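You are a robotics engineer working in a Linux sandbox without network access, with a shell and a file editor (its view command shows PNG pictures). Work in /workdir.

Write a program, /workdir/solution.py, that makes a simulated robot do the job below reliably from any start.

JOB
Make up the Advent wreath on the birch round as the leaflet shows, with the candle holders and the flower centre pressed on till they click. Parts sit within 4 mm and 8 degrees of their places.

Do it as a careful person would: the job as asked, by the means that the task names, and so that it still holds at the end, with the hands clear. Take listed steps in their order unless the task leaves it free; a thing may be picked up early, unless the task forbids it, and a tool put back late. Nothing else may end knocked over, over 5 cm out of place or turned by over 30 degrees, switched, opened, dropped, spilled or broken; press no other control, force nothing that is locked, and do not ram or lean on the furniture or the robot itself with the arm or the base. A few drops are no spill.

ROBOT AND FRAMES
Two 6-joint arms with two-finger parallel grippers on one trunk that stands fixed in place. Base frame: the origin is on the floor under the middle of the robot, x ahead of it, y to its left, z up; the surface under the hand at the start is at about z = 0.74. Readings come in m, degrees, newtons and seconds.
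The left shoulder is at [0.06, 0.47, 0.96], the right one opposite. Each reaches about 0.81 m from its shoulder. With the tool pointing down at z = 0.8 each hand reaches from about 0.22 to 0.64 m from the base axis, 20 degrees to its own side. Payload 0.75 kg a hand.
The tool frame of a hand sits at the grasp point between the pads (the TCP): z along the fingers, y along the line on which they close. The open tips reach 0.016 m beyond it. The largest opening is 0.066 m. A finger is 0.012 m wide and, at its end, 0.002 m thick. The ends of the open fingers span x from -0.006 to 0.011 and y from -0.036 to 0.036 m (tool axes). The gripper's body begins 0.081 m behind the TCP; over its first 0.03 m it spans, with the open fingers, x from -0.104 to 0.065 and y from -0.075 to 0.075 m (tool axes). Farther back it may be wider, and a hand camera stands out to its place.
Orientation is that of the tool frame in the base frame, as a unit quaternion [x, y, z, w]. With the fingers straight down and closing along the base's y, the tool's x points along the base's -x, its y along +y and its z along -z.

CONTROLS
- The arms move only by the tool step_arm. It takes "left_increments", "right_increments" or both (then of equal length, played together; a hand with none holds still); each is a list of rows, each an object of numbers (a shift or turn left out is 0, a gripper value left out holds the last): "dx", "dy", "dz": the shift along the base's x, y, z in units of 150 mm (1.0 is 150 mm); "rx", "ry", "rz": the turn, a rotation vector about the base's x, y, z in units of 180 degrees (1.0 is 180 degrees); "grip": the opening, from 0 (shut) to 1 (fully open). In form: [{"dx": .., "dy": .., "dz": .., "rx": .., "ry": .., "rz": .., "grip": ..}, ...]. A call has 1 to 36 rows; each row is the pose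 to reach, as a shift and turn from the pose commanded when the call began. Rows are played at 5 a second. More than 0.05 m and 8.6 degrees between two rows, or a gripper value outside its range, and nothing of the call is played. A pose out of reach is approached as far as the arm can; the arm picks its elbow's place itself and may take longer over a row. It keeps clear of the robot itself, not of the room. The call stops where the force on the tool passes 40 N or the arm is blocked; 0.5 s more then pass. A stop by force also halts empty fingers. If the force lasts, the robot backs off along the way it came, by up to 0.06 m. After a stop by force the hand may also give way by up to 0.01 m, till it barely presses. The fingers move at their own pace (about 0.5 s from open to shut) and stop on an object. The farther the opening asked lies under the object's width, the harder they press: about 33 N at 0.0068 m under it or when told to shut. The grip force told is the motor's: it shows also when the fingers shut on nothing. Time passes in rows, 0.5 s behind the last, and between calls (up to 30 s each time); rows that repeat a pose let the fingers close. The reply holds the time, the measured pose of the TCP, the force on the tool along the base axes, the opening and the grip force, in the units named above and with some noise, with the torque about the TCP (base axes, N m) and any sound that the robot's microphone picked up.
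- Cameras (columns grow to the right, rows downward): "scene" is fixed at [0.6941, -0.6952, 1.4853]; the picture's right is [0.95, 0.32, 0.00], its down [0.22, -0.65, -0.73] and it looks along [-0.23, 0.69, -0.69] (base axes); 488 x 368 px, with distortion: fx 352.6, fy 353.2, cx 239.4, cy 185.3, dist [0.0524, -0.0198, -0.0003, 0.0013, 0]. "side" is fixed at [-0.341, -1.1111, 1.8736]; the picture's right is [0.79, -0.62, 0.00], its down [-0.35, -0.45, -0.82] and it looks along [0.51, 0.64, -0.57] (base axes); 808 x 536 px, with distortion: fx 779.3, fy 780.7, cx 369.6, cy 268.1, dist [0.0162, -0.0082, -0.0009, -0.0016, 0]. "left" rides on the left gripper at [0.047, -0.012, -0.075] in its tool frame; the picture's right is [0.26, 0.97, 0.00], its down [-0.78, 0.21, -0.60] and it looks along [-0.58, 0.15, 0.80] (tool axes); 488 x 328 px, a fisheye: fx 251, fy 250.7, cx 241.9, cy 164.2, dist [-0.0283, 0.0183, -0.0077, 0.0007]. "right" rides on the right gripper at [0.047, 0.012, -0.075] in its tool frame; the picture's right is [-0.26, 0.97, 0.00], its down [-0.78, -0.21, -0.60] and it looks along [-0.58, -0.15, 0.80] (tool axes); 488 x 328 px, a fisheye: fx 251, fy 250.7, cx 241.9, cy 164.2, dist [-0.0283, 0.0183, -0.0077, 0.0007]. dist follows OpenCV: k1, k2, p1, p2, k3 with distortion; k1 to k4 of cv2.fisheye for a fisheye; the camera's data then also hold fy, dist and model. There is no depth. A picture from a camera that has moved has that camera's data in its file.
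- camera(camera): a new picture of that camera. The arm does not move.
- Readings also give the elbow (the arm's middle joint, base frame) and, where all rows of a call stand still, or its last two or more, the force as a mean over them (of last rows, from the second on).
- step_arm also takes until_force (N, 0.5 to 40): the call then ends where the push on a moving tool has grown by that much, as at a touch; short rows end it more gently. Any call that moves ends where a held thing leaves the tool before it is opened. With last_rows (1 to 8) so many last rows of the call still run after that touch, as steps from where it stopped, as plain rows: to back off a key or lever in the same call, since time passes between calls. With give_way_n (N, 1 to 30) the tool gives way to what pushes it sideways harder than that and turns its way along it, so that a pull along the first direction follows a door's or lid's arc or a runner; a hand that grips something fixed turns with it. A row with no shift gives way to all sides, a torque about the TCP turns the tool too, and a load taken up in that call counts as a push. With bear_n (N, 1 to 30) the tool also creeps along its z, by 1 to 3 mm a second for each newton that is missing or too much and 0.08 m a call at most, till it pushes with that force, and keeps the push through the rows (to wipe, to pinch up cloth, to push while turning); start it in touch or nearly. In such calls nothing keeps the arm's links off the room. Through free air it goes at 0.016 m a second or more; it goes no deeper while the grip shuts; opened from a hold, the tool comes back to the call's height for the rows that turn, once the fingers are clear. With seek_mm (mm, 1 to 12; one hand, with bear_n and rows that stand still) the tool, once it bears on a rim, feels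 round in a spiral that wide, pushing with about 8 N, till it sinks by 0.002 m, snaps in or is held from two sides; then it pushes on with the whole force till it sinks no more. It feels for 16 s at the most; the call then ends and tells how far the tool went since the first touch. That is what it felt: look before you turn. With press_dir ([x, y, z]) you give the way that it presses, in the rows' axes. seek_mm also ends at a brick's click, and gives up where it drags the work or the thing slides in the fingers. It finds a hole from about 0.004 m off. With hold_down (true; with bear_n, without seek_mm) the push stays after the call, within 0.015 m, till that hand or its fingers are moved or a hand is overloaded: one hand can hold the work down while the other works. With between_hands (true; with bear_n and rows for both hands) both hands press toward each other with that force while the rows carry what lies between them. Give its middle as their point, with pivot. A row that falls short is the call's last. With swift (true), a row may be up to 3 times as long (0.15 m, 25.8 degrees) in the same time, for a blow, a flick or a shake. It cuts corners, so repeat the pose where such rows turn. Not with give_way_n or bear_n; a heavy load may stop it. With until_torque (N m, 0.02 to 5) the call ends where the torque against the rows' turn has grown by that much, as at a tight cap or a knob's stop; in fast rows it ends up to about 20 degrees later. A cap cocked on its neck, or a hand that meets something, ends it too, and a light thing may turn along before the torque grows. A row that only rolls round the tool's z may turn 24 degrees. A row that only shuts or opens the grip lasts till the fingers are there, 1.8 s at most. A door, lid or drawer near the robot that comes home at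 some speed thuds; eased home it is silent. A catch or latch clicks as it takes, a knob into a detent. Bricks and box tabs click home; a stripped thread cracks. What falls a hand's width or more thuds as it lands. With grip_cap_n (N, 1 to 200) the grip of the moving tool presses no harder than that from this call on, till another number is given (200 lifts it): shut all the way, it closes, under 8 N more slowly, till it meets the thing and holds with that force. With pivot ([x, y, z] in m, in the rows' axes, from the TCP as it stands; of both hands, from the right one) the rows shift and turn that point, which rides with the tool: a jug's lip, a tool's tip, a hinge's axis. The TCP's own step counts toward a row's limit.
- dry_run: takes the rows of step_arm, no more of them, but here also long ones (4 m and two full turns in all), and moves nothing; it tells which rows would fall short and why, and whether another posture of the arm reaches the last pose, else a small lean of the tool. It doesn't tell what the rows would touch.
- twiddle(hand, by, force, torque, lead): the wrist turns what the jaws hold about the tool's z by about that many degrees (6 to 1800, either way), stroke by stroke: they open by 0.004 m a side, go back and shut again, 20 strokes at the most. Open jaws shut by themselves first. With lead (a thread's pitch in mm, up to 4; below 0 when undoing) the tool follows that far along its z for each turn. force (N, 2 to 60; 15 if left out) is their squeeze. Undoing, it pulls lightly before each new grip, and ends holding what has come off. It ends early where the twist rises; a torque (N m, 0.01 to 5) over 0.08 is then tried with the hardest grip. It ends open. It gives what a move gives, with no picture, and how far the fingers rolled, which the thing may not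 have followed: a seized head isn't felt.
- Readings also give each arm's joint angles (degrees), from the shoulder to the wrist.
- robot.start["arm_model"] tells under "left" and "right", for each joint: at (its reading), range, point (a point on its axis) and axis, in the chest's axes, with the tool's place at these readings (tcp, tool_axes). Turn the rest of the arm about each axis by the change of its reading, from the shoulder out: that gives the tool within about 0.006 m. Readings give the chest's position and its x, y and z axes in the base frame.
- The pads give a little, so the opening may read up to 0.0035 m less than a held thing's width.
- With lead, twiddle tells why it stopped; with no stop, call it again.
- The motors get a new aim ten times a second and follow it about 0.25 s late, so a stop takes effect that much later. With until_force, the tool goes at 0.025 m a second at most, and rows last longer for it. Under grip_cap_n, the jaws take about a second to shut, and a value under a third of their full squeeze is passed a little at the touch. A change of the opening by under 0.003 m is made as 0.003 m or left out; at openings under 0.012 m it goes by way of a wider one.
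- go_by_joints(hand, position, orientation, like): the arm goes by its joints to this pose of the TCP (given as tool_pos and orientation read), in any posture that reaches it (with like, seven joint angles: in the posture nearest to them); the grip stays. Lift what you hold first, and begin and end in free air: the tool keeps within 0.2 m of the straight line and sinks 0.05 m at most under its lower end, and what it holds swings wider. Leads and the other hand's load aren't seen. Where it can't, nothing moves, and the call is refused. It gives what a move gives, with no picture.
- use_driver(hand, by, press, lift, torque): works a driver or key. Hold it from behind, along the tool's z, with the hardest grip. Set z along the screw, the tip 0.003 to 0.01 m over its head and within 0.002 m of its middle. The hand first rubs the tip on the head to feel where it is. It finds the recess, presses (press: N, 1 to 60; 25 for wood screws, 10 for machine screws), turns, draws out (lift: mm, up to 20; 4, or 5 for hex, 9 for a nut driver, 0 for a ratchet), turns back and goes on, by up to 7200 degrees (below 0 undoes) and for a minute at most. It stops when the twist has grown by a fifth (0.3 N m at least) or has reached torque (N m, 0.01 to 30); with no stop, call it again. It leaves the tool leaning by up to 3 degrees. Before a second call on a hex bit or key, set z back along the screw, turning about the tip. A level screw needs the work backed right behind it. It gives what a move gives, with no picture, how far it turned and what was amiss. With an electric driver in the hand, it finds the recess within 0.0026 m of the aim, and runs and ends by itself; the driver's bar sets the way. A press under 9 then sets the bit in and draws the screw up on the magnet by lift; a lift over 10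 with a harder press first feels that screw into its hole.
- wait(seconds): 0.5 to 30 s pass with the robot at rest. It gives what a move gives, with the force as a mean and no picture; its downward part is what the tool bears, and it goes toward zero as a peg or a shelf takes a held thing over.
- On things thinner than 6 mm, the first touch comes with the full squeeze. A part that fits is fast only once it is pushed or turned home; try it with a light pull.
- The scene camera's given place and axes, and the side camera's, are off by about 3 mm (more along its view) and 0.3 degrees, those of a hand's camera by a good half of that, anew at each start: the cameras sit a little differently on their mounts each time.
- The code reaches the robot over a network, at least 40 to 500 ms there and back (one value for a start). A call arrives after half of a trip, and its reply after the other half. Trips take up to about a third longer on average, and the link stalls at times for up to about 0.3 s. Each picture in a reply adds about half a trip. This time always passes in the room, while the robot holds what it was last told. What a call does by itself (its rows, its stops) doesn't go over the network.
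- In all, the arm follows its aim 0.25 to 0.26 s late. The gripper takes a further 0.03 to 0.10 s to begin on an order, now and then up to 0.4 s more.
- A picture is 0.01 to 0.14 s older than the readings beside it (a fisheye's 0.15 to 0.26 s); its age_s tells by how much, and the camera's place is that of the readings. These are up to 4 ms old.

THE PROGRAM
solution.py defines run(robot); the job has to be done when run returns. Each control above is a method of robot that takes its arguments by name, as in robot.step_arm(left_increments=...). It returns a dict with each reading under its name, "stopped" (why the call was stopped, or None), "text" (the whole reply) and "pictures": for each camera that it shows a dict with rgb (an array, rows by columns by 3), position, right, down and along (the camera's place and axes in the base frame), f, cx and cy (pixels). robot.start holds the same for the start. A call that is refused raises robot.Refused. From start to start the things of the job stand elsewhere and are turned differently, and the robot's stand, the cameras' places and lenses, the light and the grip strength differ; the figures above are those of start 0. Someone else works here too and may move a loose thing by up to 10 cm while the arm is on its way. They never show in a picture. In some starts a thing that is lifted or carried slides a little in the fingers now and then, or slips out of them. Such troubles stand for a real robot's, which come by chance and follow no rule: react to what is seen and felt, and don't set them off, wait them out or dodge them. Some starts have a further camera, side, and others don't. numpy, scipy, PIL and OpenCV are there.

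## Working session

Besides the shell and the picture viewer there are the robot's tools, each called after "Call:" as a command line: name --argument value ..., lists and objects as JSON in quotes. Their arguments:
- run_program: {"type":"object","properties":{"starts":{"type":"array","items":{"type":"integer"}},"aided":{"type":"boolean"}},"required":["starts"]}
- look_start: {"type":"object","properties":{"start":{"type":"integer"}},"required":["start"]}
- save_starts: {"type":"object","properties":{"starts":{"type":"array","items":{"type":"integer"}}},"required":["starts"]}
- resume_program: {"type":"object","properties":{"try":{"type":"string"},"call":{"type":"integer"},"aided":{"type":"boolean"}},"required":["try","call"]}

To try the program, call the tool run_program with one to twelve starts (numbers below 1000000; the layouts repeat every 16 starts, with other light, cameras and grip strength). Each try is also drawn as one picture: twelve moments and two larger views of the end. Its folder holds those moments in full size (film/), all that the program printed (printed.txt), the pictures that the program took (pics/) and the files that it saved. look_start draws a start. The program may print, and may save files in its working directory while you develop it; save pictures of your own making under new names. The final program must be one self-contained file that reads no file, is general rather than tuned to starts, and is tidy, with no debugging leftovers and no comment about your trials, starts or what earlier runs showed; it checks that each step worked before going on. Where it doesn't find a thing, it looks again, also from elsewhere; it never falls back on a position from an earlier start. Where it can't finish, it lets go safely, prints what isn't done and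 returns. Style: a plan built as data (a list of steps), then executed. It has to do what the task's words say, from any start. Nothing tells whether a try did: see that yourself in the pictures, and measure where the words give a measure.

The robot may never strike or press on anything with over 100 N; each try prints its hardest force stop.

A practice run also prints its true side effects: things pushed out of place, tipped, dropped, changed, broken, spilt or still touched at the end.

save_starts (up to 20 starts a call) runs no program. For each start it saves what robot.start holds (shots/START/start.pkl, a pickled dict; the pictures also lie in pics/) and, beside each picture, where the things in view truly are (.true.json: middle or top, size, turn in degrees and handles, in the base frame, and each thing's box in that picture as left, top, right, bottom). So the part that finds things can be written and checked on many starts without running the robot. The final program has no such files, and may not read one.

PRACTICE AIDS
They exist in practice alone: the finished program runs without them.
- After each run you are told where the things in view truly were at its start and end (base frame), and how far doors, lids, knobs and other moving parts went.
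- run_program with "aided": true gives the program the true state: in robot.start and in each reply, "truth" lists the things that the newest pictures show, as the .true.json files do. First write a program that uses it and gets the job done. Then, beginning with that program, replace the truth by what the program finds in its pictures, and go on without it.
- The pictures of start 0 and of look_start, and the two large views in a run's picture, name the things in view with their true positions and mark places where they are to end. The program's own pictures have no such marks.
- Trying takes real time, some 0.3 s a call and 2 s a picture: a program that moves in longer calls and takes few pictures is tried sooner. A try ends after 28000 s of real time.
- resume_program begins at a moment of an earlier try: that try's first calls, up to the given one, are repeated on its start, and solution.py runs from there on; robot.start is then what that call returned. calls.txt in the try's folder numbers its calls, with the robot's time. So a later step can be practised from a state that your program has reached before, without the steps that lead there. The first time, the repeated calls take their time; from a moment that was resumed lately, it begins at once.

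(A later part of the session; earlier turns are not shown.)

```bash
cd /workdir && cat src/a1_geometry.py src/a2_views.py
```

```text
"""Make up the Advent wreath on the birch round.

Both arms calibrate themselves on the holes of the round. Every part is then
found with a hand camera, gripped, measured again in the fingers, set in its
place and checked. Lengths are in metres and angles in radians.
"""
from dataclasses import dataclass, field

import cv2
import numpy as np
from scipy.ndimage import distance_transform_edt
from scipy.optimize import least_squares
from scipy.spatial.transform import Rotation

MM, DEG = 1e-3, np.pi / 180
UP = np.array([0.0, 0.0, 1.0])


class Trouble(Exception):
    """A step did not go as planned."""


# ---------------------------------------------------------------- geometry

def rot_x(a):
    c, s = np.cos(a), np.sin(a)
    return np.array([[1, 0, 0], [0, c, -s], [0, s, c]])


def rot_y(a):
    c, s = np.cos(a), np.sin(a)
    return np.array([[c, 0, s], [0, 1, 0], [-s, 0, c]])


def rot_z(a):
    c, s = np.cos(a), np.sin(a)
    return np.array([[c, -s, 0], [s, c, 0], [0, 0, 1]])


def turn(vector):
    """The rotation matrix of a rotation vector."""
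    return cv2.Rodrigues(np.asarray(vector, float))[0]


def turn_of(matrix):
    """The rotation vector of a rotation matrix."""
    return Rotation.from_matrix(matrix).as_rotvec()


def pose(position, rotation=np.eye(3)):
    result = np.eye(4)
    result[:3, :3], result[:3, 3] = rotation, position
    return result


def inverse(frame):
    return pose(-frame[:3, 3] @ frame[:3, :3], frame[:3, :3].T)


def carry(frame, points):
    """Points given in a frame, expressed in that frame's parent."""
    return np.asarray(points) @ frame[:3, :3].T + frame[:3, 3]


def shifted(frame, shift):
    return pose(frame[:3, 3] + shift, frame[:3, :3])


def norm(vectors):
    return np.sqrt(np.sum(np.square(vectors), axis=-1))


def unit(vectors):
    return np.asarray(vectors) / np.maximum(norm(vectors), 1e-12)[..., None]


def angle_between(a, b):
    return np.arccos(np.clip(np.sum(unit(a) * unit(b), axis=-1), -1, 1))


def wrap(angle, period=2 * np.pi):
    return (angle + period / 2) % period - period / 2


def heading(angle):
    return np.stack([np.cos(angle), np.sin(angle), np.zeros_like(angle)], axis=-1)


def bearing(vector):
    return np.arctan2(vector[..., 1], vector[..., 0])


def swing(source, target):
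    """The smallest rotation that takes one direction to another."""
    axis = np.cross(source, target)
    if norm(axis) < 1e-9:
        axis = np.cross(source, [0.6, 0.8, 0.0])
    return turn(unit(axis) * angle_between(source, target))


def attitude(yaw, lean):
    """Fingers down, tips leaning out along the yaw, closing line level."""
    return rot_z(yaw) @ rot_y(-lean) @ np.diag([-1.0, 1.0, -1.0])


# -------------------------------------------------------------- kinematics

UPPER_ARM, FOREARM, WRIST_TO_TCP = np.array([0.06, 0.0, 0.30]), 0.30, 0.1997
WRIST_REACH = 0.600
LINK_TO_TOOL = np.array([[0.0, 0, 1], [0, 1, 0], [-1, 0, 0]])
JOINT_LOW = np.array([-170, -95, -80, -150, 12, -165]) * DEG
JOINT_HIGH = np.array([170, 66, 82, 150, 120, 165]) * DEG


def forward(shoulder, q):
    """The tool frame at these joint angles."""
    upper = rot_z(q[0]) @ rot_y(q[1])
    fore = upper @ rot_y(q[2])
    hand = fore @ rot_x(q[3]) @ rot_y(q[4]) @ rot_x(q[5])
    tcp = shoulder + upper @ UPPER_ARM + fore[:, 0] * FOREARM + hand[:, 0] * WRIST_TO_TCP
    return pose(tcp, hand @ LINK_TO_TOOL)


def backward(shoulder, tool):
    """The joint angles, elbow up, that come nearest to a tool frame."""
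    wrist = tool[:3, 3] - WRIST_TO_TCP * tool[:3, 2] - shoulder
    upper, span = norm(UPPER_ARM), norm(wrist)
    rise = np.arcsin(wrist[2] / span)
    at_shoulder = np.arccos(np.clip((upper**2 + span**2 - FOREARM**2) / (2 * upper * span), -1, 1))
    at_wrist = np.arccos(np.clip((FOREARM**2 + span**2 - upper**2) / (2 * FOREARM * span), -1, 1))
    waist, lift = bearing(wrist), np.arctan2(UPPER_ARM[2], UPPER_ARM[0]) - rise - at_shoulder
    w = (rot_z(waist) @ rot_y(at_wrist - rise)).T @ tool[:3, :3] @ LINK_TO_TOOL.T
    return np.array([waist, lift, at_wrist - rise - lift, np.arctan2(w[1, 0], -w[2, 0]),
                     np.arccos(np.clip(w[0, 0], -1, 1)), np.arctan2(w[0, 1], w[0, 2])])


def solve(shoulder, tool):
    """Joint angles for a tool frame, or None where the arm is not at ease."""
    if norm(tool[:3, 3] - WRIST_TO_TCP * tool[:3, 2] - shoulder) > WRIST_REACH:
        return None
    q = backward(shoulder, tool)
    return q if np.all((q > JOINT_LOW) & (q < JOINT_HIGH)) else None


def jacobian(function, x, step=1e-5):
    base = function(x)
    return np.stack([(function(x + d) - base) / step for d in np.eye(len(x)) * step], axis=-1)


# ------------------------------------------------------------------- views

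def camera_frame(picture):
    axes = np.array([picture["right"], picture["down"], picture["along"]], float).T
    return pose(picture["position"], Rotation.from_matrix(axes).as_matrix())


class View:
    """A hand camera's picture, placed by the arm's calibration."""

    def __init__(self, picture, arm):
        self.rgb, self.arm, self.width = picture["rgb"], arm, arm.width
        self.focal = np.array([picture["f"], picture["fy"]])
        self.centre = np.array([picture["cx"], picture["cy"]])
        self.lens = np.r_[np.asarray(picture["dist"], float)[::-1], 1.0]
        self.q = backward(arm.shoulder, camera_frame(picture) @ inverse(arm.mount))
        self.place()

    def frame_for(self, errors):
        tool = forward(self.arm.shoulder, self.q + errors[:6])
        return tool @ pose(errors[6:9], turn(errors[9:12])) @ self.arm.mount

    def place(self):
        self.tool = forward(self.arm.shoulder, self.q + self.arm.errors[:6])
        self.frame = self.frame_for(self.arm.errors)
        self.eye = self.frame[:3, 3]

    def project(self, points, frame=None):
        frame = self.frame if frame is None else frame
        local = (np.asarray(points) - frame[:3, 3]) @ frame[:3, :3]
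        off_axis = np.maximum(norm(local[..., :2]), 1e-12)
        angle = np.minimum(np.arctan2(off_axis, local[..., 2]), 1.5)
        radius = angle * np.polyval(self.lens, angle**2)
        return self.centre + self.focal * local[..., :2] * (radius / off_axis)[..., None]

    def rays(self, pixels):
        flat = (np.asarray(pixels, float) - self.centre) / self.focal
        radius = angle = np.maximum(norm(flat), 1e-12)
        for _ in range(4):
            angle = radius / np.polyval(self.lens, angle**2)
        local = np.concatenate([flat * (np.sin(angle) / radius)[..., None], np.cos(angle)[..., None]], -1)
        return local @ self.frame[:3, :3].T

    def on_level(self, pixels, z):
        rays = self.rays(pixels)
        return self.eye + rays * ((z - self.eye[2]) / np.minimum(rays[..., 2], -1e-3))[..., None]


def disc(size):
    return cv2.getStructuringElement(cv2.MORPH_ELLIPSE, (size, size))


def find_dots(view):
    """Dark spots on bare wood: column, row and area of each."""
    grey = cv2.GaussianBlur(view.rgb.astype(np.float32) @ np.float32([0.45, 0.45, 0.1]), (0, 0), 0.7)
    ground = cv2.morphologyEx(grey, cv2.MORPH_CLOSE, disc(25))
    dark = (grey < 0.68 * ground) & (ground > 60)
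    count, labels, boxes, _ = cv2.connectedComponentsWithStats(dark.astype(np.uint8))
    dots = []
    for label in range(1, count):
        x, y, w, h, area = boxes[label]
        cut = min(x, y) < 4 or x + w > grey.shape[1] - 4 or y + h > grey.shape[0] - 4
        if cut or not max(3, 0.45 * w * h) <= area <= 1200:
            continue
        window = np.s_[y - 4:y + h + 4, x - 4:x + w + 4]
        spot = (labels[window] == label).astype(np.uint8)
        inner = cv2.dilate(spot, np.ones((3, 3), np.uint8))
        ring = (cv2.dilate(spot, disc(7)) > 0) & (inner == 0)
        wood = np.median(grey[window][ring])
        red, green, blue = np.median(view.rgb[window][ring], axis=0)
        if grey[window][ring].min() < 0.62 * wood or grey[window].min() > 0.58 * wood:
            continue
        weight = np.clip(0.9 - grey[window] / wood, 0, 0.45) / 0.45 * inner
        if red > 1.1 * blue and green > 0.6 * red and weight.sum() > 1:
            rows, columns = np.mgrid[window]
            dots.append([np.average(columns, weights=weight), np.average(rows, weights=weight), weight.sum()])
    return np.array(dots).reshape(-1, 3)


def pair_up(found, expected, limit):
    """Indices of the found and expected points that are each other's nearest."""
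    if not len(found) or not len(expected):
        return np.zeros((2, 0), int)
    apart = norm(found[:, None] - expected[None])
    pairs = [(i, j) for i, j in enumerate(apart.argmin(1)) if apart[i, j] < limit and apart[:, j].argmin() == i]
    return np.array(pairs, int).reshape(-1, 2).T


# ------------------------------------------------------------- calibration

TABLE_TOP, MAT_TOP, ROUND_TOP = 0.740, 0.748, 0.772
ROUND_RADIUS, HOLE_RING = 0.131, 0.103
HOLE_ANGLES = (45 + 30 * np.arange(12)) * DEG
ARM_DOUBT = np.r_[np.array([1.5, 0.6, 0.6, 4, 1.2, 2.5]) * DEG, [2 * MM] * 3, [0.25 * DEG] * 3]
DOT_NOISE = 0.35


def holes_of(x, y, yaw):
    """The round's twelve holes, anticlockwise; every third takes a holder."""
    return np.array([x, y, ROUND_TOP]) + HOLE_RING * heading(HOLE_ANGLES + yaw)


def find_round(view):
    """The round's place in one view and its dots by hole, without prior knowledge."""
    dots = find_dots(view)
    flat = view.on_level(dots[:, :2], ROUND_TOP) @ [1, 1j, 0]
    ring = HOLE_RING * np.exp(1j * HOLE_ANGLES)
    guesses = []
    for a in flat:
        for b in flat:
            scale = (b - a) / (ring[1] - ring[0])
            if 0.7 < abs(scale) < 1.4:
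                miss = np.abs(flat[:, None] - (a + scale * (ring - ring[0]))).min(0)
                guesses.append((np.exp(-(miss / 0.015)**2).sum(), a - scale * ring[0], scale))
    best = None
    for _, middle, scale in sorted(guesses, key=lambda guess: -guess[0])[:8]:
        spot = np.array([middle.real, middle.imag, np.angle(scale)])
        holes, bent = holes_of(*spot), np.zeros(6)

        def seen(change):
            return view.project(holes, pose(view.eye + change[:3], turn(change[3:]) @ view.frame[:3, :3]))

        i, j = pair_up(np.c_[flat.real, flat.imag], (middle + scale * ring).view(float).reshape(-1, 2), 0.018)
        for limit in (6, 3, 1.5):
            if len(i) >= 4:
                bent = least_squares(lambda c: np.r_[(seen(c)[j] - dots[i, :2]).ravel(), c[:3] / 0.04, c[3:] / 0.1],
                                     bent, loss="soft_l1").x
                i, j = pair_up(dots[:, :2], seen(bent), limit)
        if len(i) >= 6 and norm(bent[3:]) < 12 * DEG and (best is None or len(i) > len(best[1])):
            best = spot, i, j
    if best is None:
        return None
    spot, i, j = best
    reach = holes_of(*spot)[j] - view.eye
    size = dots[i, 2] * norm(reach)**3 / -reach[:, 2]
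    first = int(np.argmax([size[j % 3 == k].mean() if np.any(j % 3 == k) else 0 for k in range(3)]))
    yaw = wrap(spot[2] + first * 30 * DEG, 90 * DEG)
    j = (j + round((spot[2] - yaw) / (30 * DEG))) % 12
    return np.r_[spot[:2], yaw], dots[i, :2], j


class Calibration:
    """One estimate of both arms' errors and of the round's place and turn."""

    def __init__(self, arms):
        self.state = np.zeros(27)
        self.cover = np.diag(np.r_[ARM_DOUBT, ARM_DOUBT, 1, 1, 1]**2)
        self.spot = self.state[24:]
        self.slots = {arm.side: slice(12 * k, 12 * k + 12) for k, arm in enumerate(arms)}
        for arm in arms:
            arm.errors = self.state[self.slots[arm.side]]

    @property
    def middle(self):
        return np.r_[self.spot[:2], ROUND_TOP]

    @property
    def holes(self):
        return holes_of(*self.spot)

    def loosen(self, distance):
        """Allow for the round having slid."""
        self.cover[24:, 24:] += np.diag([distance, distance, distance / HOLE_RING])**2

    def predict(self, state, sightings):
        holes = holes_of(*state[24:])
        return np.concatenate([view.project(holes[j], view.frame_for(state[self.slots[view.arm.side]])).ravel()
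                               for view, _, j in sightings])

    def fit(self, sightings):
        """State, covariance and typical miss in pixels for (view, pixels, holes) sightings."""
        seen = np.concatenate([pixels.ravel() for _, pixels, _ in sightings])
        state, known = self.state.copy(), np.linalg.inv(self.cover)
        for tolerance in (30, 10, 3, 1.5, 1, 1):
            miss = seen - self.predict(state, sightings)
            slope = jacobian(lambda s: self.predict(s, sightings), state)
            weighted = slope.T / (1 + (miss / tolerance)**2) / DOT_NOISE**2
            cover = np.linalg.inv(known + weighted @ slope)
            state = state + cover @ (weighted @ miss - known @ (state - self.state))
        return state, cover, np.percentile(np.abs(miss), 80)

    def learn(self, sightings):
        """Take the sightings in, if they agree with each other."""
        state, cover, miss = self.fit(sightings)
        if miss < 1.5:
            self.state[:], self.cover = state, cover
            for view, _, _ in sightings:
                view.place()
        return miss < 1.5

    def follow(self, view, open_holes=range(12), slack=4 * MM):
        """Refresh the round's place from a view; the holes seen, with their places."""
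        open_holes = np.array(list(open_holes), int)
        dots = find_dots(view)[:, :2]
        found, holes = view.on_level(dots, ROUND_TOP), self.holes[open_holes]
        i, j = pair_up(found, holes, 3 * slack + 3 * MM)
        if not len(i):
            return {}
        moves = found[i] - holes[j]
        agreed = norm(moves - np.median(moves, axis=0)) < 3 * MM + slack
        i, j = i[agreed], open_holes[j[agreed]]
        self.loosen(slack)
        if not len(i) or not self.learn([(view, dots[i], j)]):
            return {}
        return dict(zip(j.tolist(), view.on_level(dots[i], ROUND_TOP)))
```

```bash
cd /workdir && cat src/a3_arm.py src/a4_world.py src/a5_moves.py
```

```text
# -------------------------------------------------------------------- arms

MAX_OPENING = 0.066
# How far a joint rests from its aim after being dragged to larger or to smaller angles.
LAG_UP = np.array([-0.22, 0.35, -0.3, -0.25, -0.25, -0.25]) * DEG
LAG_DOWN = np.array([0.2, 2.5, 0.7, 0.25, 0.45, 0.25]) * DEG


def between(start, end, pace, spin=6 * DEG):
    """Frames along a straight line, the end included."""
    shift, twist = (end - start)[:3, 3], turn_of(end[:3, :3] @ start[:3, :3].T)
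    count = int(np.ceil(max(norm(shift) / pace, norm(twist) / spin, 1)))
    return [pose(start[:3, 3] + share * shift, turn(share * twist) @ start[:3, :3])
            for share in np.arange(1, count + 1) / count]


def sweep(shoulder, start, end, pace=0.03):
    """Joint angles along a straight line in joint space, easing out."""
    for count in range(1, 200):
        path = start + np.sin(np.linspace(0, np.pi / 2, count + 1))[:, None] * (end - start)
        frames = [forward(shoulder, q) for q in path]
        if all(len(between(a, b, pace)) == 1 for a, b in zip(frames, frames[1:])):
            return list(path[1:])


class Arm:
    """One arm. Joint angles are the motors'; frames are the calibrated ones."""

    def __init__(self, robot, side):
        self.robot, self.side, self.errors = robot, side, np.zeros(12)
        model, start = robot.start["arm_model"][side], robot.start
        self.shoulder = np.array(start["chest position"]) + np.array(model["point"][1]) @ np.array(start["chest axes"])
        self.read(start)
        self.aim = self.q.copy()
        self.mount = inverse(forward(self.shoulder, self.q)) @ camera_frame(start["pictures"][side])
        self.lag = np.array([LAG_UP, LAG_DOWN])
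        self.random = np.random.default_rng(0)

    def read(self, reply):
        self.reply = reply
        rotation = Rotation.from_quat(reply[self.side + "_orientation"]).as_matrix()
        self.q = backward(self.shoulder, pose(reply[self.side + "_tool_pos"], rotation))
        self.width, self.squeeze = reply[self.side + "_width"], reply[self.side + "_grasp_force"]
        self.force = np.array(reply[self.side + "_contact_force"])
        return reply

    def tool_at(self, q):
        return forward(self.shoulder, q + self.errors[:6])

    @property
    def tool(self):
        return self.tool_at(self.q)

    def joints_for(self, tool):
        return backward(self.shoulder, tool) - self.errors[:6]

    def look(self):
        view = View(self.robot.camera(camera=self.side)["pictures"][self.side], self)
        self.q = view.q.copy()
        return view

    def send(self, frames, grip=None, **options):
        """Play motor frames as the rows of one call."""
        origin, rows = forward(self.shoulder, self.aim), []
        for frame in frames:
            shift, spin = (frame - origin)[:3, 3] / 0.15, turn_of(frame[:3, :3] @ origin[:3, :3].T) / np.pi
            rows.append(dict(zip(("dx", "dy", "dz", "rx", "ry", "rz"), np.r_[shift, spin].round(9).tolist())))
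            if grip is not None:
                rows[-1]["grip"] = float(np.clip(grip / MAX_OPENING, 0, 1))
        reply = self.read(self.robot.step_arm(**{self.side + "_increments": rows}, **options))
        self.aim = backward(self.shoulder, frames[-1])
        return reply

    def shift(self, shift, rows=1, rest=0, **options):
        origin = forward(self.shoulder, self.aim)
        shares = np.minimum(np.arange(1, rows + rest + 1) / rows, 1)
        return self.send([shifted(origin, share * np.asarray(shift)) for share in shares], **options)

    def set_grip(self, opening, **options):
        return self.shift(np.zeros(3), grip=opening, **options)

    def drive(self, path, rest=0, **options):
        """Drag the joints along a path of angles, each aim leading by the joint's friction."""
        frames, last, lag = [forward(self.shoulder, self.aim)], self.q, self.q - self.aim
        for q in path:
            moving = np.clip(np.abs(q - last) / (0.15 * DEG), 0, 1)
            lag = np.clip(lag + moving * (np.where(q > last, LAG_UP, LAG_DOWN) - lag), LAG_UP, LAG_DOWN)
            frames += between(frames[-1], forward(self.shoulder, q - lag), 0.049, 8.5 * DEG)
            last = q
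        frames = frames[1:] + frames[-1:] * rest
        for first in range(0, len(frames), 36):
            self.send(frames[first:first + 36], **options)
        self.lag = np.array([LAG_UP, LAG_DOWN])

    def line(self, tool, pace=0.015, **options):
        self.drive([self.joints_for(frame) for frame in between(self.tool, tool, pace)], **options)

    def glide(self, q, **options):
        self.drive(sweep(self.shoulder, self.q, q), **options)

    def jump(self, q):
        """Go to q by the robot's own planner, which also resets its aim."""
        tool = forward(self.shoulder, q)
        self.read(self.robot.go_by_joints(hand=self.side, position=tool[:3, 3].tolist(),
                                          orientation=Rotation.from_matrix(tool[:3, :3]).as_quat().tolist(),
                                          like=list(self.reply[self.side + "_joint angles"])))
        self.aim = np.array(q)

    def nudge(self, point, target, weights=(1, 1, 0.5), learn=True):
        """One shift of the aim that should bring a point of the tool to a target despite friction."""
        origin, before = forward(self.shoulder, self.aim), self.q
        aiming = jacobian(lambda shift: backward(self.shoulder, shifted(origin, shift)), np.zeros(3))
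        moving = jacobian(lambda q: carry(self.tool_at(q), point), before)
        wanted, lag = target - carry(self.tool, point), before - self.aim
        low, high = np.minimum(self.lag[0], lag), np.maximum(self.lag[1], lag)
        doubt = self.random.normal(size=(6, 1, 6)) * np.array([0.03, 0.06, 0.08, 0.08, 0.1, 0.08]) * DEG
        best = wanted
        for spread in (12 * MM, 5 * MM, 2 * MM, 0.7 * MM):
            shifts = np.vstack([best, best + self.random.normal(size=(1500, 3)) * spread])
            behind = lag - shifts @ aiming.T + np.concatenate([doubt, -doubt])
            misses = ((np.clip(behind, low, high) - behind) @ moving.T - wanted) * weights
            best = shifts[np.argmin(np.mean(np.sum(misses**2, -1), 0) + 0.003 * np.sum(shifts**2, -1))]
        self.shift(best, rows=int(norm(best) / 0.012) + 1, rest=1)
        if learn:
            lag, moved = self.q - self.aim, self.q - before
            self.lag[0] = np.where(moved > 0.1 * DEG, (self.lag[0] + lag) / 2, np.minimum(self.lag[0], lag))
            self.lag[1] = np.where(moved < -0.1 * DEG, (self.lag[1] + lag) / 2, np.maximum(self.lag[1], lag))
        return carry(self.tool, point) - target

    def settle(self, point, target, tolerance, tries=10):
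        """Nudge until a point of the tool is at a target; tells whether it got there."""
        tolerance = np.asarray(tolerance)
        miss = carry(self.tool, point) - target
        for _ in range(tries):
            if norm(miss / tolerance) < 1:
                break
            miss = self.nudge(point, target, tolerance.min() / tolerance)
        return norm(miss / tolerance) < 1


# ------------------------------------------------------------------- world

class Kind:
    """A sort of part: a stack of convex round pieces, in mm above its foot."""

    def __init__(self, name, pieces, middle, grip, width):
        self.name, self.middle, self.grip, self.width = name, middle * MM, grip * MM, width * MM
        self.pieces = [(colour, np.array(rings, float) * MM) for colour, rings in pieces]
        self.rings = np.vstack([rings for _, rings in self.pieces])
        self.height, self.radius = self.rings.max(0)
        solid = np.zeros((200, 200), np.uint8)
        for _, rings in pieces:
            section = [(radius, 40 + height) for height, radius in rings] + [(0, 40 + rings[-1][0]), (0, 40 + rings[0][0])]
            cv2.fillPoly(solid, [np.round(section).astype(np.int32)], 1)
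        self.gaps = (distance_transform_edt(1 - solid) - distance_transform_edt(solid) + solid) * MM

    def distance(self, height, radius):
        place = np.stack([height / MM + 40, radius / MM], -1)
        cell = np.clip(place, 0, 199)
        return self.gaps[tuple(np.rint(cell).astype(int).T)].T + norm(place - cell) * MM


PIN = [(0, 1.8), (2, 3), (14, 3)]
BALL = [(38 - 17 * np.cos(a), 17 * np.sin(a)) for a in np.linspace(0, np.pi, 17)]
GREEN = Kind("green leaf whorl", [("green", [(0, 64), (2, 64)]), ("green", [(0, 8), (12, 8)])], 2, 10, 16)
RED = Kind("red petal whorl", [("red", [(0, 52), (2, 52)]), ("red", [(0, 8), (12, 8)])], 2, 10, 16)
CENTRE = Kind("flower centre", [("yellow", [(0, 9), (13, 9), (17, 5)])], 8, 10, 18)
HOLDER = Kind("candle holder", [("brass", [(0, 2.8), (2, 4), (14, 4)]), ("brass", [(14, 19), (16.5, 19)]),
                                ("brass", [(16.5, 13), (37, 13.3)])], 24, 27, 26)
CONE = Kind("pine cone pick", [("pin", PIN), ("scales", [(14, 9), (19, 15), (26, 17), (35, 17), (45, 12), (54, 5)])],
            33, 30, 38)
BAUBLE = Kind("bauble pick", [("pin", PIN), ("brass", [(14, 6.3), (22, 6.3)]), ("pink", BALL)], 38, 38, 34)
CANDLE = Kind("red candle", [("red", [(0, 9.5), (1, 10.5), (80, 10.5), (90, 3)])], 43, 55, 21)
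ROUND = Kind("birch round", [("wood", [(0, 133), (24, 133)]), ("green", [(24, 3), (58, 3)])], 24, 46, 6)


@dataclass(eq=False)
class Part:
    kind: Kind
    foot: np.ndarray
    axis: np.ndarray
    spin: float = 0.0

    @property
    def middle(self):
        return self.foot + self.kind.middle * self.axis

    @property
    def frame(self):
        return pose(self.foot, swing(UP, self.axis))

    def moved(self, frame):
        return Part(self.kind, carry(frame, self.foot), frame[:3, :3] @ self.axis, self.spin)

    def points(self, rings=None, count=12):
        rings = self.kind.rings if rings is None else rings
        circle = heading(np.arange(count) * 2 * np.pi / count)
        return carry(self.frame, (rings[:, None, :1] * UP + rings[:, None, 1:] * circle).reshape(-1, 3))

    def distance(self, points):
        offset = points - self.foot
        height = offset @ self.axis
        return self.kind.distance(height, norm(offset - height[..., None] * self.axis))


def lattice(xs, ys, zs):
    return np.stack(np.meshgrid(xs, ys, zs), -1).reshape(-1, 3) * MM


def finger_points(opening, side):
    """Points on one finger, in the tool frame."""
    points = []
    for z in (16, 12, 7, 2, -4, -11, -19, -28, -38, -50, -63, -76):
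        low, high, thick = (np.interp(z, (-76, -50, 16), ends) for ends in ((-20, -24, -4), (20, 28, 7), (26, 28, 2)))
        points.append(lattice(np.linspace(low, high, 3), side * (opening / MM / 2 + np.array([0, thick])), [z]))
    return np.vstack(points)


HAND_BODY = np.vstack([lattice((-20, 0, 20), np.linspace(-75, 75, 11), (-100, -76)),
                       lattice((-40, 18), (-22, 0, 22), np.linspace(-230, -85, 7)),
                       lattice((-112, -90, -68), (-22, 0, 22), (-140, -96)),
                       lattice((44, 66), (-20, 0, 20), (-85,)), lattice((57,), (-20, 0, 20), (-73,))])


def hand_points(opening):
    return np.vstack([finger_points(opening, -1), finger_points(opening, 1), HAND_BODY])


def block(x, y, z):
    """A box between these bounds: its frame and half sizes."""
    bounds = np.array([x, y, z], float)
    return pose(bounds.mean(1)), np.diff(bounds)[:, 0] / 2


RACK_TOP, RACK_FLOOR = 0.766, 0.752
RACK_ROWS = {HOLDER: 0.19, CONE: 0.26, BAUBLE: 0.33, CANDLE: -0.19}
RACK_SLOTS = (-0.105, -0.035, 0.035, 0.105)
MAT_BLOCKS = ([block((-0.16, 0.16), (-0.42, 0.42), (0, MAT_TOP))]
              + [block((-0.122, 0.122), (y - 0.016, y + 0.016), (0, RACK_TOP)) for y in RACK_ROWS.values()])
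STATION_BLOCKS = [block((-0.4, 0.6), (-1, 1), (0, TABLE_TOP)), block((-0.22, 0.09), (0.455, 0.72), (0, 0.83)),
                  (pose([0.185, 0, MAT_TOP], rot_y(31 * DEG)) @ pose([0.1, 0, 0.15]), np.array([0.1, 0.215, 0.16]))]


class World:
    """What is known of the table: the station, the mat with its racks, the round and the parts."""

    def __init__(self, calibration):
        self.calibration = calibration
        self.station = self.mat = pose(np.r_[calibration.spot[:2], 0])
        self.loose, self.placed = [], []

    @property
    def round(self):
        return Part(ROUND, np.r_[self.calibration.spot[:2], MAT_TOP], UP)

    def fixed_distance(self, points):
        gaps = self.round.distance(points)
        for base, blocks in ((self.mat, MAT_BLOCKS), (self.station, STATION_BLOCKS)):
            for frame, half in blocks:
                beyond = np.abs(carry(inverse(base @ frame), points)) - half
                gaps = np.minimum(gaps, norm(np.maximum(beyond, 0)) + np.minimum(beyond.max(-1), 0))
        return gaps

    def distance(self, points, parts):
        """The least distance from these points to the given parts."""
        low, high = points.min(0) - 0.1, points.max(0) + 0.1
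        return min([part.distance(points).min() for part in parts if np.all((low < part.middle) & (part.middle < high))],
                   default=0.1)

    def clearance(self, points, ignore=()):
        parts = [part for part in self.loose + self.placed if part not in ignore]
        return min(self.fixed_distance(points).min(), self.distance(points, parts))


# ------------------------------------------------------------------ travel

TRAVEL_GAP = 0.018


def raised(arm, tool, lift):
    """A tool frame lifted, and drawn in as far as the arm's reach demands."""
    tool = shifted(tool, lift * UP)
    wrist = tool[:3, 3] - WRIST_TO_TCP * tool[:3, 2] - arm.shoulder
    excess = norm(wrist[:2]) - np.sqrt((WRIST_REACH - 2 * MM)**2 - wrist[2]**2)
    return shifted(tool, -max(excess, 0) * heading(bearing(wrist)))


def travel(world, arm, tool, load=None, opening=None, **options):
    """Go to a tool frame over everything on the table, as low as is safe."""
    shape = hand_points(max(arm.width, opening or 0))
    shape = shape if load is None else np.vstack([shape, load.points()])
    start = arm.tool

    def gap(frame):
        return world.clearance(carry(frame, shape))

    start_gap, end_gap = min(gap(start), TRAVEL_GAP) - 2 * MM, min(gap(tool), TRAVEL_GAP) - 2 * MM
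    for level in (0, 0.82, 0.85, 0.88, 0.91, 0.95, 1.0):
        up, down = (raised(arm, end, max(level - end[2, 3], 0)) for end in (start, tool))
        rise = between(start, up, 0.02) if level > start[2, 3] else []
        fall = between(down, tool, 0.015) if level > tool[2, 3] else []
        across = sweep(arm.shoulder, arm.joints_for(up), arm.joints_for(down))
        needs = [start_gap] * len(rise) + [end_gap] * len(fall)
        for q in across:
            place = arm.tool_at(q)[:3, 3]
            needs.append(min(TRAVEL_GAP, start_gap + 0.3 * norm(place - start[:3, 3]), end_gap + 0.3 * norm(place - tool[:3, 3])))
        if all(gap(frame) > need for frame, need in zip(rise + fall + [arm.tool_at(q) for q in across], needs)):
            break
    arm.drive([arm.joints_for(frame) for frame in rise] + across + [arm.joints_for(frame) for frame in fall],
              grip=opening, **options)


def at_ease(arm, tool):
    """How awkward a tool frame is for an arm; None if it is out of reach."""
    q = solve(arm.shoulder, tool)
    if q is None:
        return None
    stretch = norm(tool[:3, 3] - WRIST_TO_TCP * tool[:3, 2] - arm.shoulder)
    return (max(0, stretch - 0.575) / 0.02)**2 + (max(0, 28 * DEG - q[4]) / (9 * DEG))**2 + (q[3] / 2.2)**2 + (q[5] / 3)**2


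def looking(arm, target, yaw, lean, distance, below=17 * DEG):
    """The tool frame whose camera has a target this far off, in the clear part of its picture."""
    rotation = attitude(yaw, lean)
    return pose(target - rotation @ (distance * np.array([-np.sin(below), 0, np.cos(below)]) + arm.mount[:3, 3]), rotation)


def look_at(world, arm, target, yaw, dip, distance):
    """Picture a target from as near to the wished yaw, dip and distance as is free and in reach."""
    options, shape = [], hand_points(MAX_OPENING)
    for aside in np.arange(-90, 91, 15) * DEG:
        for steeper in (-12 * DEG, 0, 12 * DEG, 25 * DEG):
            for farther in (0, 0.03, 0.07):
                for below in (8 * DEG, 22 * DEG):
                    tool = looking(arm, target, yaw + aside, np.pi / 2 - dip - steeper - below, distance + farther, below)
                    effort = at_ease(arm, tool)
                    if effort is not None:
                        options.append((0.15 * effort + (aside / 0.6)**2 + (steeper / 0.25)**2 + farther / 0.04, tool))
    for _, tool in sorted(options, key=lambda option: option[0]):
        if world.clearance(carry(tool, shape)) > 0.022:
            travel(world, arm, tool, opening=MAX_OPENING, rest=1)
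            return arm.look()
    raise Trouble("no place to look from")
```

```bash
cd /workdir && cat src/dev.py src/e7.py lib.py common.py sim.py
```

```text
import pickle, time
np.set_printoptions(precision=2, suppress=True, linewidth=220)
class Rec:
    """dev recorder"""
    def __init__(s, robot):
        s._r=robot; s.start=robot.start; s.Refused=robot.Refused; s.log=[]; s.arms=[]
    def __getattr__(s, name):
        f=getattr(s._r,name)
        def g(**kw):
            o=f(**kw)
            e={k:v for k,v in o.items()}
            if name=='camera':
                e['pictures']={c:{**p,'rgb':cv2.imencode('.png',p['rgb'])[1]} for c,p in o['pictures'].items()}
            s.log.append((name,kw,e))
            ex=[l for l in o['text'].split('\n') if not l.startswith(('left_','right_','chest','time','taken','truth')) and 'joints allow' not in l and 'stops so far' not in l]
            if ex or o['stopped']: print('   #',len(s.log),name,o.get('time'),o['stopped'],[l[:260] for l in ex])
            return o
        return g
    def mark(s,tag,**kw): s.log.append(('mark',tag,kw))
    def done(s): pickle.dump(s.log,open('log.pkl','wb'))

def looking0(arm, target, lean, sw, dist, el):
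    R = attitude(bearing(target - arm.shoulder) + sw * DEG, lean * DEG)
    return pose(target - R @ [-np.sin(el), 0, np.cos(el)] * dist - R @ arm.mount[:3, 3], R)
LOOKS={'left':[(35,0,.3,.3),(35,-60,.3,.3),(5,-30,.3,.55),(20,0,.25,.3),(5,30,.3,.55),(20,60,.26,.3),(35,60,.3,.3)],
       'right':[(35,0,.3,.3),(35,-30,.3,.3),(20,-30,.3,.3),(20,-30,.3,.55),(20,30,.3,.55),(35,30,.3,.3)]}
def parkq(arm):
    s=np.sign(arm.shoulder[1]); return solve(arm.shoulder,pose([0.36,s*0.5,1.0],attitude(0,10*DEG)))
def devcal(robot,yc=None):
    arms=[Arm(robot,'left'),Arm(robot,'right')]; cal=Calibration(arms); S=[]; spots=[]
    for a in arms: a.jump(parkq(a))
    for a in arms:
        for L in LOOKS[a.side]:
            q=solve(a.shoulder,looking0(a,np.array([.56,.055,.775]),*L))
            if q is None: print('skip',a.side,L); continue
            a.glide(q,rest=1); v=a.look(); f=find_round(v)
            if f is not None: S.append((v,f[1],f[2])); spots.append(f[0])
        a.glide(parkq(a))
    cal.spot[:]=np.median(spots,axis=0)
    if yc: cal.spot[:]=[.56,yc,0]; cal.cover[24,24]=cal.cover[25,25]=1e-6
    miss=cal.fit(S)[2]; ok=cal.learn(S)
    print('cal',[len(s[2]) for s in S],ok,round(miss,2),'L',np.r_[cal.state[:6]/DEG,cal.state[6:9]/MM],'R',np.r_[cal.state[12:18]/DEG,cal.state[18:21]/MM],cal.spot/[MM,MM,DEG])
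    robot.mark('cal',state=cal.state.copy(),cover=cal.cover.copy(),mounts=[a.mount for a in arms])
    return arms,cal

def truthof(o,name,near):
    T=[t for t in o.get('truth',[]) if name in t['name']]
    return min(T,key=lambda t:norm(np.array(t['centre'])-near)) if T else None
def tsettle(a,point,target,tol,tries=10,tag=''):
    out=[]; Rz=rot_z(a.q[0]); tol=np.array(tol)*MM
    m=carry(a.tool,point)-target; out.append(m@Rz/MM)
    for k in range(tries):
        if norm(m/tol)<1: break
        m=a.nudge(point,target,tol.min()/tol); out.append(m@Rz/MM)
    print('settle',tag,' '.join('(%.1f %.1f %.1f)'%tuple(o) for o in out))
def state(a,point,target,tag=''):
    Rz=rot_z(a.q[0]); print(tag,np.round((carry(a.tool,point)-target)@Rz/MM,1),'lag',(a.q-a.aim)/DEG,'F',np.round(a.force@Rz),'w %.1f sq %.0f'%(a.width/MM,a.squeeze))

KINDS={k.name:k for k in (GREEN,RED,HOLDER,CONE,BAUBLE,CANDLE)}
def alltruth(r):
    T={}
    for t in r.start.get('truth',[]): T[(t['name'],tuple(t['centre']))]=t
    return list(T.values())
def truepart(t):
    k=KINDS[t['name']]; return Part(k,np.array(t['centre'])-UP*t['size'][2]/2,UP)

def run(robot):
    r=Rec(robot)
    try: main(r)
    finally: r.done()
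Z=np.zeros(3)
def main(r):
    (L,R),cal=devcal(r); W=World(cal); TT=alltruth(r); W.loose=[truepart(t) for t in TT]; r.mark('truth',T=TT); c=cal.middle
    W.loose+=[Part(CONE,np.r_[c[0]+x,c[1]+.19,.752],UP) for x in RACK_SLOTS]
    def rad(a,p): return bearing(p-a.shoulder)
    for x,y,sw in ((-.08,-.30,0),(.1,-.35,-25),(.12,-.22,25),(-.05,-.2,30)):
        p=c+[x,y,-.01]; r.mark('survey'); look_at(W,R,p,rad(R,p)+sw*DEG,58*DEG,.28)
    for t in TT:
        if 'whorl' in t['name'] or t['name']=='red candle' and t['centre'][0]<.46:
            p=np.array(t['centre'])
            for sw,dip in ((-40,50),(40,45)): r.mark('close',t=t); look_at(W,R,p,rad(R,p)+sw*DEG,dip*DEG,.16)
    travel(W,R,R.tool_at(parkq(R)))
    r.mark('leaflet'); travel(W,L,pose([.66,c[1]+.0,.90],attitude(-25*DEG,62*DEG)),rest=1); L.look()
    for x,y,sw in ((.13,.22,0),(.13,.40,0),(0,.42,35),(0,.26,-30),(-.03,.22,30),(-.18,.16,0),(-.18,.28,40),(-.15,.38,0),(.05,.38,-30)):
        p=c+[x,y,0]; r.mark('survey'); look_at(W,L,p,rad(L,p)+sw*DEG,60*DEG,.28)
    S=[t for t in TT if t['centre'][1]>c[1]]
    for t in sorted(S,key=lambda t:t['centre'][0]):
        p=np.array(t['centre'])
        if t['tilt']==0 and abs(t['yaw']+90)<6 and 'holder' not in t['name'] and int(p[0]*1000)%2: continue
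        for sw,dip in ((-50,45),(45,42)): r.mark('close',t=t); look_at(W,L,p,rad(L,p)+sw*DEG,dip*DEG,.15)
    print('done',len(r.log))
import glob,pickle
for f in sorted(glob.glob('/workdir/src/a*.py')): exec(open(f).read())
from common import save
np.set_printoptions(precision=2,suppress=True,linewidth=220)
def getlog(d):
    L=pickle.load(open(f'/workdir/runs/{d}/log.pkl','rb'))
    for n,k,e in L:
        if n=='camera':
            for p in e['pictures'].values(): p['rgb']=cv2.imdecode(p['rgb'],1)
    return L
def sheet(ims,n):
    ims=list(ims)
    while len(ims)%n: ims.append(np.zeros_like(ims[0]))
    return np.vstack([np.hstack(ims[i:i+n]) for i in range(0,len(ims),n)])
class FakeArm:
    def __init__(s,side,mount,errors):
        s.side=side;s.shoulder=np.array([.06,.47 if side=='left' else -.47,.96]);s.mount=mount;s.errors=errors;s.width=.066
def replay(d,calfrom=None):
    """-> log, arms, list of (index, view, last reply, last mark)"""
    L=getlog(d); C=[e for n,k,e in (getlog(calfrom) if calfrom else L) if n=='mark' and k=='cal'][0]
    arms={h:FakeArm(h,C['mounts'][i],C['state'][12*i:12*i+12]) for i,h in enumerate(('left','right'))}
    V=[];last=None;mk=None
    for i,(n,k,e) in enumerate(L):
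        if n=='mark': mk=(k,e)
        elif n=='camera':
            h=k['camera']
            if h in arms:
                if last: arms[h].width=last[h+'_width']
                v=View(e['pictures'][h],arms[h]); v.i=i; v.last=last; v.mark=mk; v.truth=e.get('truth'); V.append(v)
        else: last=e
    return L,arms,V,C
def toolof(arm,r):
    q=backward(arm.shoulder,pose(r[arm.side+'_tool_pos'],Rotation.from_quat(r[arm.side+'_orientation']).as_matrix()))
    return forward(arm.shoulder,q+arm.errors[:6])
def draw(im,uv,f=1,col=(0,255,0),closed=False):
    cv2.polylines(im,[np.round(((np.asarray(uv)+.5)*f-.5)*8).astype(np.int32)],closed,col,1,cv2.LINE_AA,3)
def big(v,f=2): return cv2.resize(v.rgb,None,fx=f,fy=f,interpolation=cv2.INTER_CUBIC)
import pickle,cv2,json,numpy as np
def load(s):
    return pickle.load(open(f'/workdir/shots/{s}/start.pkl','rb'))
def truth(s):
    out={}
    for c in ('scene','side','left','right'):
        try: t=json.load(open(f'/workdir/shots/{s}/pics/000_{c}.true.json'))
        except FileNotFoundError: continue
        for x in t['things']:
            out[(x['name'],tuple(x['centre']))]=x
    return sorted(out.values(),key=lambda x:x['name'])
def camR(p): return np.array([p['right'],p['down'],p['along']],float)
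def project(p,X):
    X=np.atleast_2d(np.asarray(X,float)); c=(X-np.asarray(p['position']))@camR(p).T
    d=np.asarray(p['dist'],float)
    if p['model']=='fisheye':
        r=np.hypot(c[:,0],c[:,1]); th=np.arctan2(r,c[:,2]); t2=th*th
        td=th*(1+t2*(d[0]+t2*(d[1]+t2*(d[2]+t2*d[3])))); s=td/np.maximum(r,1e-12)
        x,y=c[:,0]*s,c[:,1]*s
    else:
        a,b=c[:,0]/c[:,2],c[:,1]/c[:,2]; r2=a*a+b*b; k=1+r2*(d[0]+r2*(d[1]+r2*d[4]))
        x=a*k+2*d[2]*a*b+d[3]*(r2+2*a*a); y=b*k+d[2]*(r2+2*b*b)+2*d[3]*a*b
    return np.c_[p['f']*x+p['cx'],p['fy']*y+p['cy']]
def rays(p,uv):
    uv=np.atleast_2d(np.asarray(uv,float)); K=np.array([[p['f'],0,p['cx']],[0,p['fy'],p['cy']],[0,0,1]])
    d=np.asarray(p['dist'],float)
    if p['model']=='fisheye':
        x=(uv[:,0]-p['cx'])/p['f'];y=(uv[:,1]-p['cy'])/p['fy'];td=np.hypot(x,y);th=td.copy()
        for _ in range(8):
            t2=th*th; th=td/(1+t2*(d[0]+t2*(d[1]+t2*(d[2]+t2*d[3]))))
        s=np.sin(th)/np.maximum(td,1e-12); c=np.c_[x*s,y*s,np.cos(th)]
    else:
        n=cv2.undistortPoints(uv[:,None,:],K,d)[:,0]; c=np.c_[n,np.ones(len(n))]; c/=np.linalg.norm(c,axis=1)[:,None]
    return c@camR(p)
def onplane(p,uv,z):
    r=rays(p,uv); o=np.asarray(p['position']); return o+r*((z-o[2])/r[:,2])[:,None]
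def triang(obs):
    A=np.zeros((3,3));b=np.zeros(3)
    for p,uv in obs:
        r=rays(p,uv)[0];M=np.eye(3)-np.outer(r,r);A+=M;b+=M@np.asarray(p['position'])
    return np.linalg.solve(A,b)
def ortho(p,z,x0,x1,y0,y1,res):
    xs=np.arange(x1,x0,-res);ys=np.arange(y1,y0,-res)
    X,Y=np.meshgrid(xs,ys,indexing='ij');uv=project(p,np.c_[X.ravel(),Y.ravel(),np.full(X.size,z)]).astype(np.float32)
    return cv2.remap(p['rgb'],uv[:,0].reshape(X.shape),uv[:,1].reshape(X.shape),cv2.INTER_CUBIC)
def loadpic(path):
    p=json.load(open(path[:-4]+'.json'));p['rgb']=cv2.imread(path)[...,::-1].copy();return p
def save(name,rgb,f=1):
    if f!=1: rgb=cv2.resize(rgb,None,fx=f,fy=f,interpolation=cv2.INTER_CUBIC)
    cv2.imwrite('/workdir/v/'+name+'.png',rgb[...,::-1])
"""crude kinematic stand-in for checking that a program runs and keeps clear"""
import pickle,numpy as np,sys,time
G={};exec(open('/workdir/solution.py').read(),G);globals().update({k:v for k,v in G.items() if not k.startswith('__')})
import common
class Fake:
    class Refused(Exception): pass
    def __init__(s,n):
        s.start=common.load(n); s.start['truth']=common.truth(n); s.o={k:v for k,v in s.start.items() if k not in('pictures',)}; s.T={h:pose(s.o[h+'_tool_pos'],Rotation.from_quat(s.o[h+'_orientation']).as_matrix()) for h in('left','right')}
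        s.M={h:inverse(s.T[h])@camera_frame(s.start['pictures'][h]) for h in s.T}; s.t=0; s.o['text']=''
    def rep(s):
        for h,T in s.T.items(): s.o[h+'_tool_pos']=T[:3,3].tolist(); s.o[h+'_orientation']=Rotation.from_matrix(T[:3,:3]).as_quat().tolist()
        s.o['time']=s.t; return dict(s.o)
    def step_arm(s,**k):
        for h in s.T:
            for r in k.get(h+'_increments',[])[-1:]:
                s.T[h]=pose(s.T[h][:3,3]+.15*np.array([r['dx'],r['dy'],r['dz']]),turn(np.pi*np.array([r['rx'],r['ry'],r['rz']]))@s.T[h][:3,:3]); s.t+=.7+.2*len(k[h+'_increments'])
        return s.rep()
    def go_by_joints(s,hand,position,orientation,like): s.T[hand]=pose(position,Rotation.from_quat(orientation).as_matrix()); return s.rep()
    def camera(s,camera):
        F=s.T[camera]@s.M[camera]; print(camera,s.T[camera][:3,3],backward(np.array([.06,.47 if camera=='left' else -.47,.96]),s.T[camera])/DEG,round(s.t))
        return {'text':'','stopped':None,'pictures':{camera:{**s.start['pictures'][camera],'position':F[:3,3],'right':F[:3,0],'down':F[:3,1],'along':F[:3,2]}}}
def fakecal(r,yc=None):
    arms=[Arm(r,'left'),Arm(r,'right')]; cal=Calibration(arms); cal.spot[:]=[.56,.08,0]; return arms,cal
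G['devcal']=fakecal
t=time.time(); G['main'](Rec(Fake(int(sys.argv[1])))); print(time.time()-t)
```

Call:
run_program --starts '[0,2]' --aided true

```text
start 0: the program ran to its end; ended at 268 s after 103 calls; force stops 0; side effects: none; picture: runs/008_start0/film.png
truly, at the start (base frame, m): red candle middle [0.455, -0.11, 0.8], turned -90.0 degrees; pine cone pick middle [0.455, 0.34, 0.779], turned -90.0 degrees; bauble pick middle [0.406, 0.462, 0.775], turned 30.0 degrees; red candle middle [0.525, -0.11, 0.8], turned -90.0 degrees; pine cone pick middle [0.525, 0.34, 0.779], turned -90.0 degrees; bauble pick middle [0.525, 0.41, 0.779], turned -90.0 degrees; red candle middle [0.595, -0.11, 0.8], turned -90.0 degrees; pine cone pick middle [0.577, 0.494, 0.775], turned -30.0 degrees; bauble pick middle [0.595, 0.376, 0.77], turned -179.0 degrees; red candle middle [0.665, -0.11, 0.8], turned -90.0 degrees; pine cone pick middle [0.752, 0.346, 0.759], turned -117.0 degrees; bauble pick middle [0.697, 0.42, 0.775], turned -176.0 degrees; green leaf whorl middle [0.728, -0.262, 0.753], turned 177.0 degrees; red petal whorl middle [0.475, -0.303, 0.754], turned 159.0 degrees; candle holder middle [0.369, 0.227, 0.758], turned -135.0 degrees; candle holder middle [0.374, 0.316, 0.758], turned 128.0 degrees
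truly, at the end (base frame, m): red candle middle [0.455, -0.11, 0.8], turned -90.0 degrees; pine cone pick middle [0.455, 0.34, 0.779], turned -90.0 degrees; bauble pick middle [0.406, 0.462, 0.775], turned 30.0 degrees; red candle middle [0.525, -0.11, 0.8], turned -90.0 degrees; pine cone pick middle [0.525, 0.34, 0.779], turned -90.0 degrees; bauble pick middle [0.525, 0.41, 0.779], turned -90.0 degrees; red candle middle [0.595, -0.11, 0.8], turned -90.0 degrees; pine cone pick middle [0.577, 0.494, 0.775], turned -30.0 degrees; bauble pick middle [0.595, 0.376, 0.77], turned -179.0 degrees; red candle middle [0.665, -0.11, 0.8], turned -90.0 degrees; pine cone pick middle [0.752, 0.346, 0.759], turned -117.0 degrees; bauble pick middle [0.697, 0.42, 0.775], turned -176.0 degrees; green leaf whorl middle [0.728, -0.262, 0.753], turned 177.0 degrees; red petal whorl middle [0.475, -0.303, 0.754], turned 159.0 degrees; candle holder middle [0.369, 0.227, 0.758], turned -135.0 degrees; candle holder middle [0.374, 0.316, 0.758], turned 128.0 degrees
cal [6, 8, 10, 8, 9, 7, 6, 9, 8, 9, 7, 7, 7] True 0.26 L [ 0.3   0.2   0.13  0.43  0.25  1.33  1.4  -1.08 -2.65] R [ 2.59  0.59 -0.52 -5.82 -1.4   3.33 -0.49 -0.44  3.2 ] [560.2   83.57   0.52]
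done 139

start 2: the program ran to its end; ended at 296 s after 110 calls; force stops 0; side effects: none; picture: runs/008_start2/film.png
truly, at the start (base frame, m): red candle middle [0.455, -0.16, 0.8], turned -90.0 degrees; pine cone pick middle [0.312, 0.286, 0.758], turned -90.0 degrees; bauble pick middle [0.436, 0.448, 0.775], turned 3.0 degrees; red candle middle [0.525, -0.16, 0.8], turned -90.0 degrees; pine cone pick middle [0.525, 0.29, 0.779], turned -86.0 degrees; bauble pick middle [0.504, 0.326, 0.77], turned 8.0 degrees; red candle middle [0.595, -0.16, 0.8], turned -90.0 degrees; pine cone pick middle [0.619, 0.448, 0.775], turned -56.0 degrees; bauble pick middle [0.595, 0.36, 0.779], turned -90.0 degrees; red candle middle [0.665, -0.16, 0.8], turned -90.0 degrees; pine cone pick middle [0.594, 0.29, 0.779], turned 96.0 degrees; bauble pick middle [0.52, 0.415, 0.775], turned -168.0 degrees; green leaf whorl middle [0.635, -0.324, 0.754], turned -2.0 degrees; red petal whorl middle [0.477, -0.351, 0.754], turned 141.0 degrees; candle holder middle [0.455, 0.22, 0.771], turned -90.0 degrees; candle holder middle [0.366, 0.229, 0.758], turned 54.0 degrees
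truly, at the end (base frame, m): red candle middle [0.455, -0.16, 0.8], turned -90.0 degrees; pine cone pick middle [0.312, 0.286, 0.758], turned -90.0 degrees; bauble pick middle [0.436, 0.448, 0.775], turned 3.0 degrees; red candle middle [0.525, -0.16, 0.8], turned -90.0 degrees; pine cone pick middle [0.525, 0.29, 0.779], turned -86.0 degrees; bauble pick middle [0.504, 0.326, 0.77], turned 8.0 degrees; red candle middle [0.595, -0.16, 0.8], turned -90.0 degrees; pine cone pick middle [0.619, 0.448, 0.775], turned -56.0 degrees; bauble pick middle [0.595, 0.36, 0.779], turned -90.0 degrees; red candle middle [0.665, -0.16, 0.8], turned -90.0 degrees; pine cone pick middle [0.594, 0.29, 0.779], turned 96.0 degrees; bauble pick middle [0.444, 0.395, 0.761], turned 166.0 degrees; green leaf whorl middle [0.635, -0.324, 0.754], turned -2.0 degrees; red petal whorl middle [0.477, -0.351, 0.754], turned 141.0 degrees; candle holder middle [0.455, 0.22, 0.771], turned -90.0 degrees; candle holder middle [0.366, 0.229, 0.758], turned 54.0 degrees
cal [8, 7, 7, 7, 6, 6, 9, 8, 9, 8, 9, 9] True 0.32 L [-1.9   0.65 -0.36  4.37  0.87  0.36 -1.13 -0.57  1.63] R [ 0.63  0.5   0.17 -2.25  2.07  2.71  1.77  1.05  0.55] [552.28  29.06  -0.47]
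done 148
```

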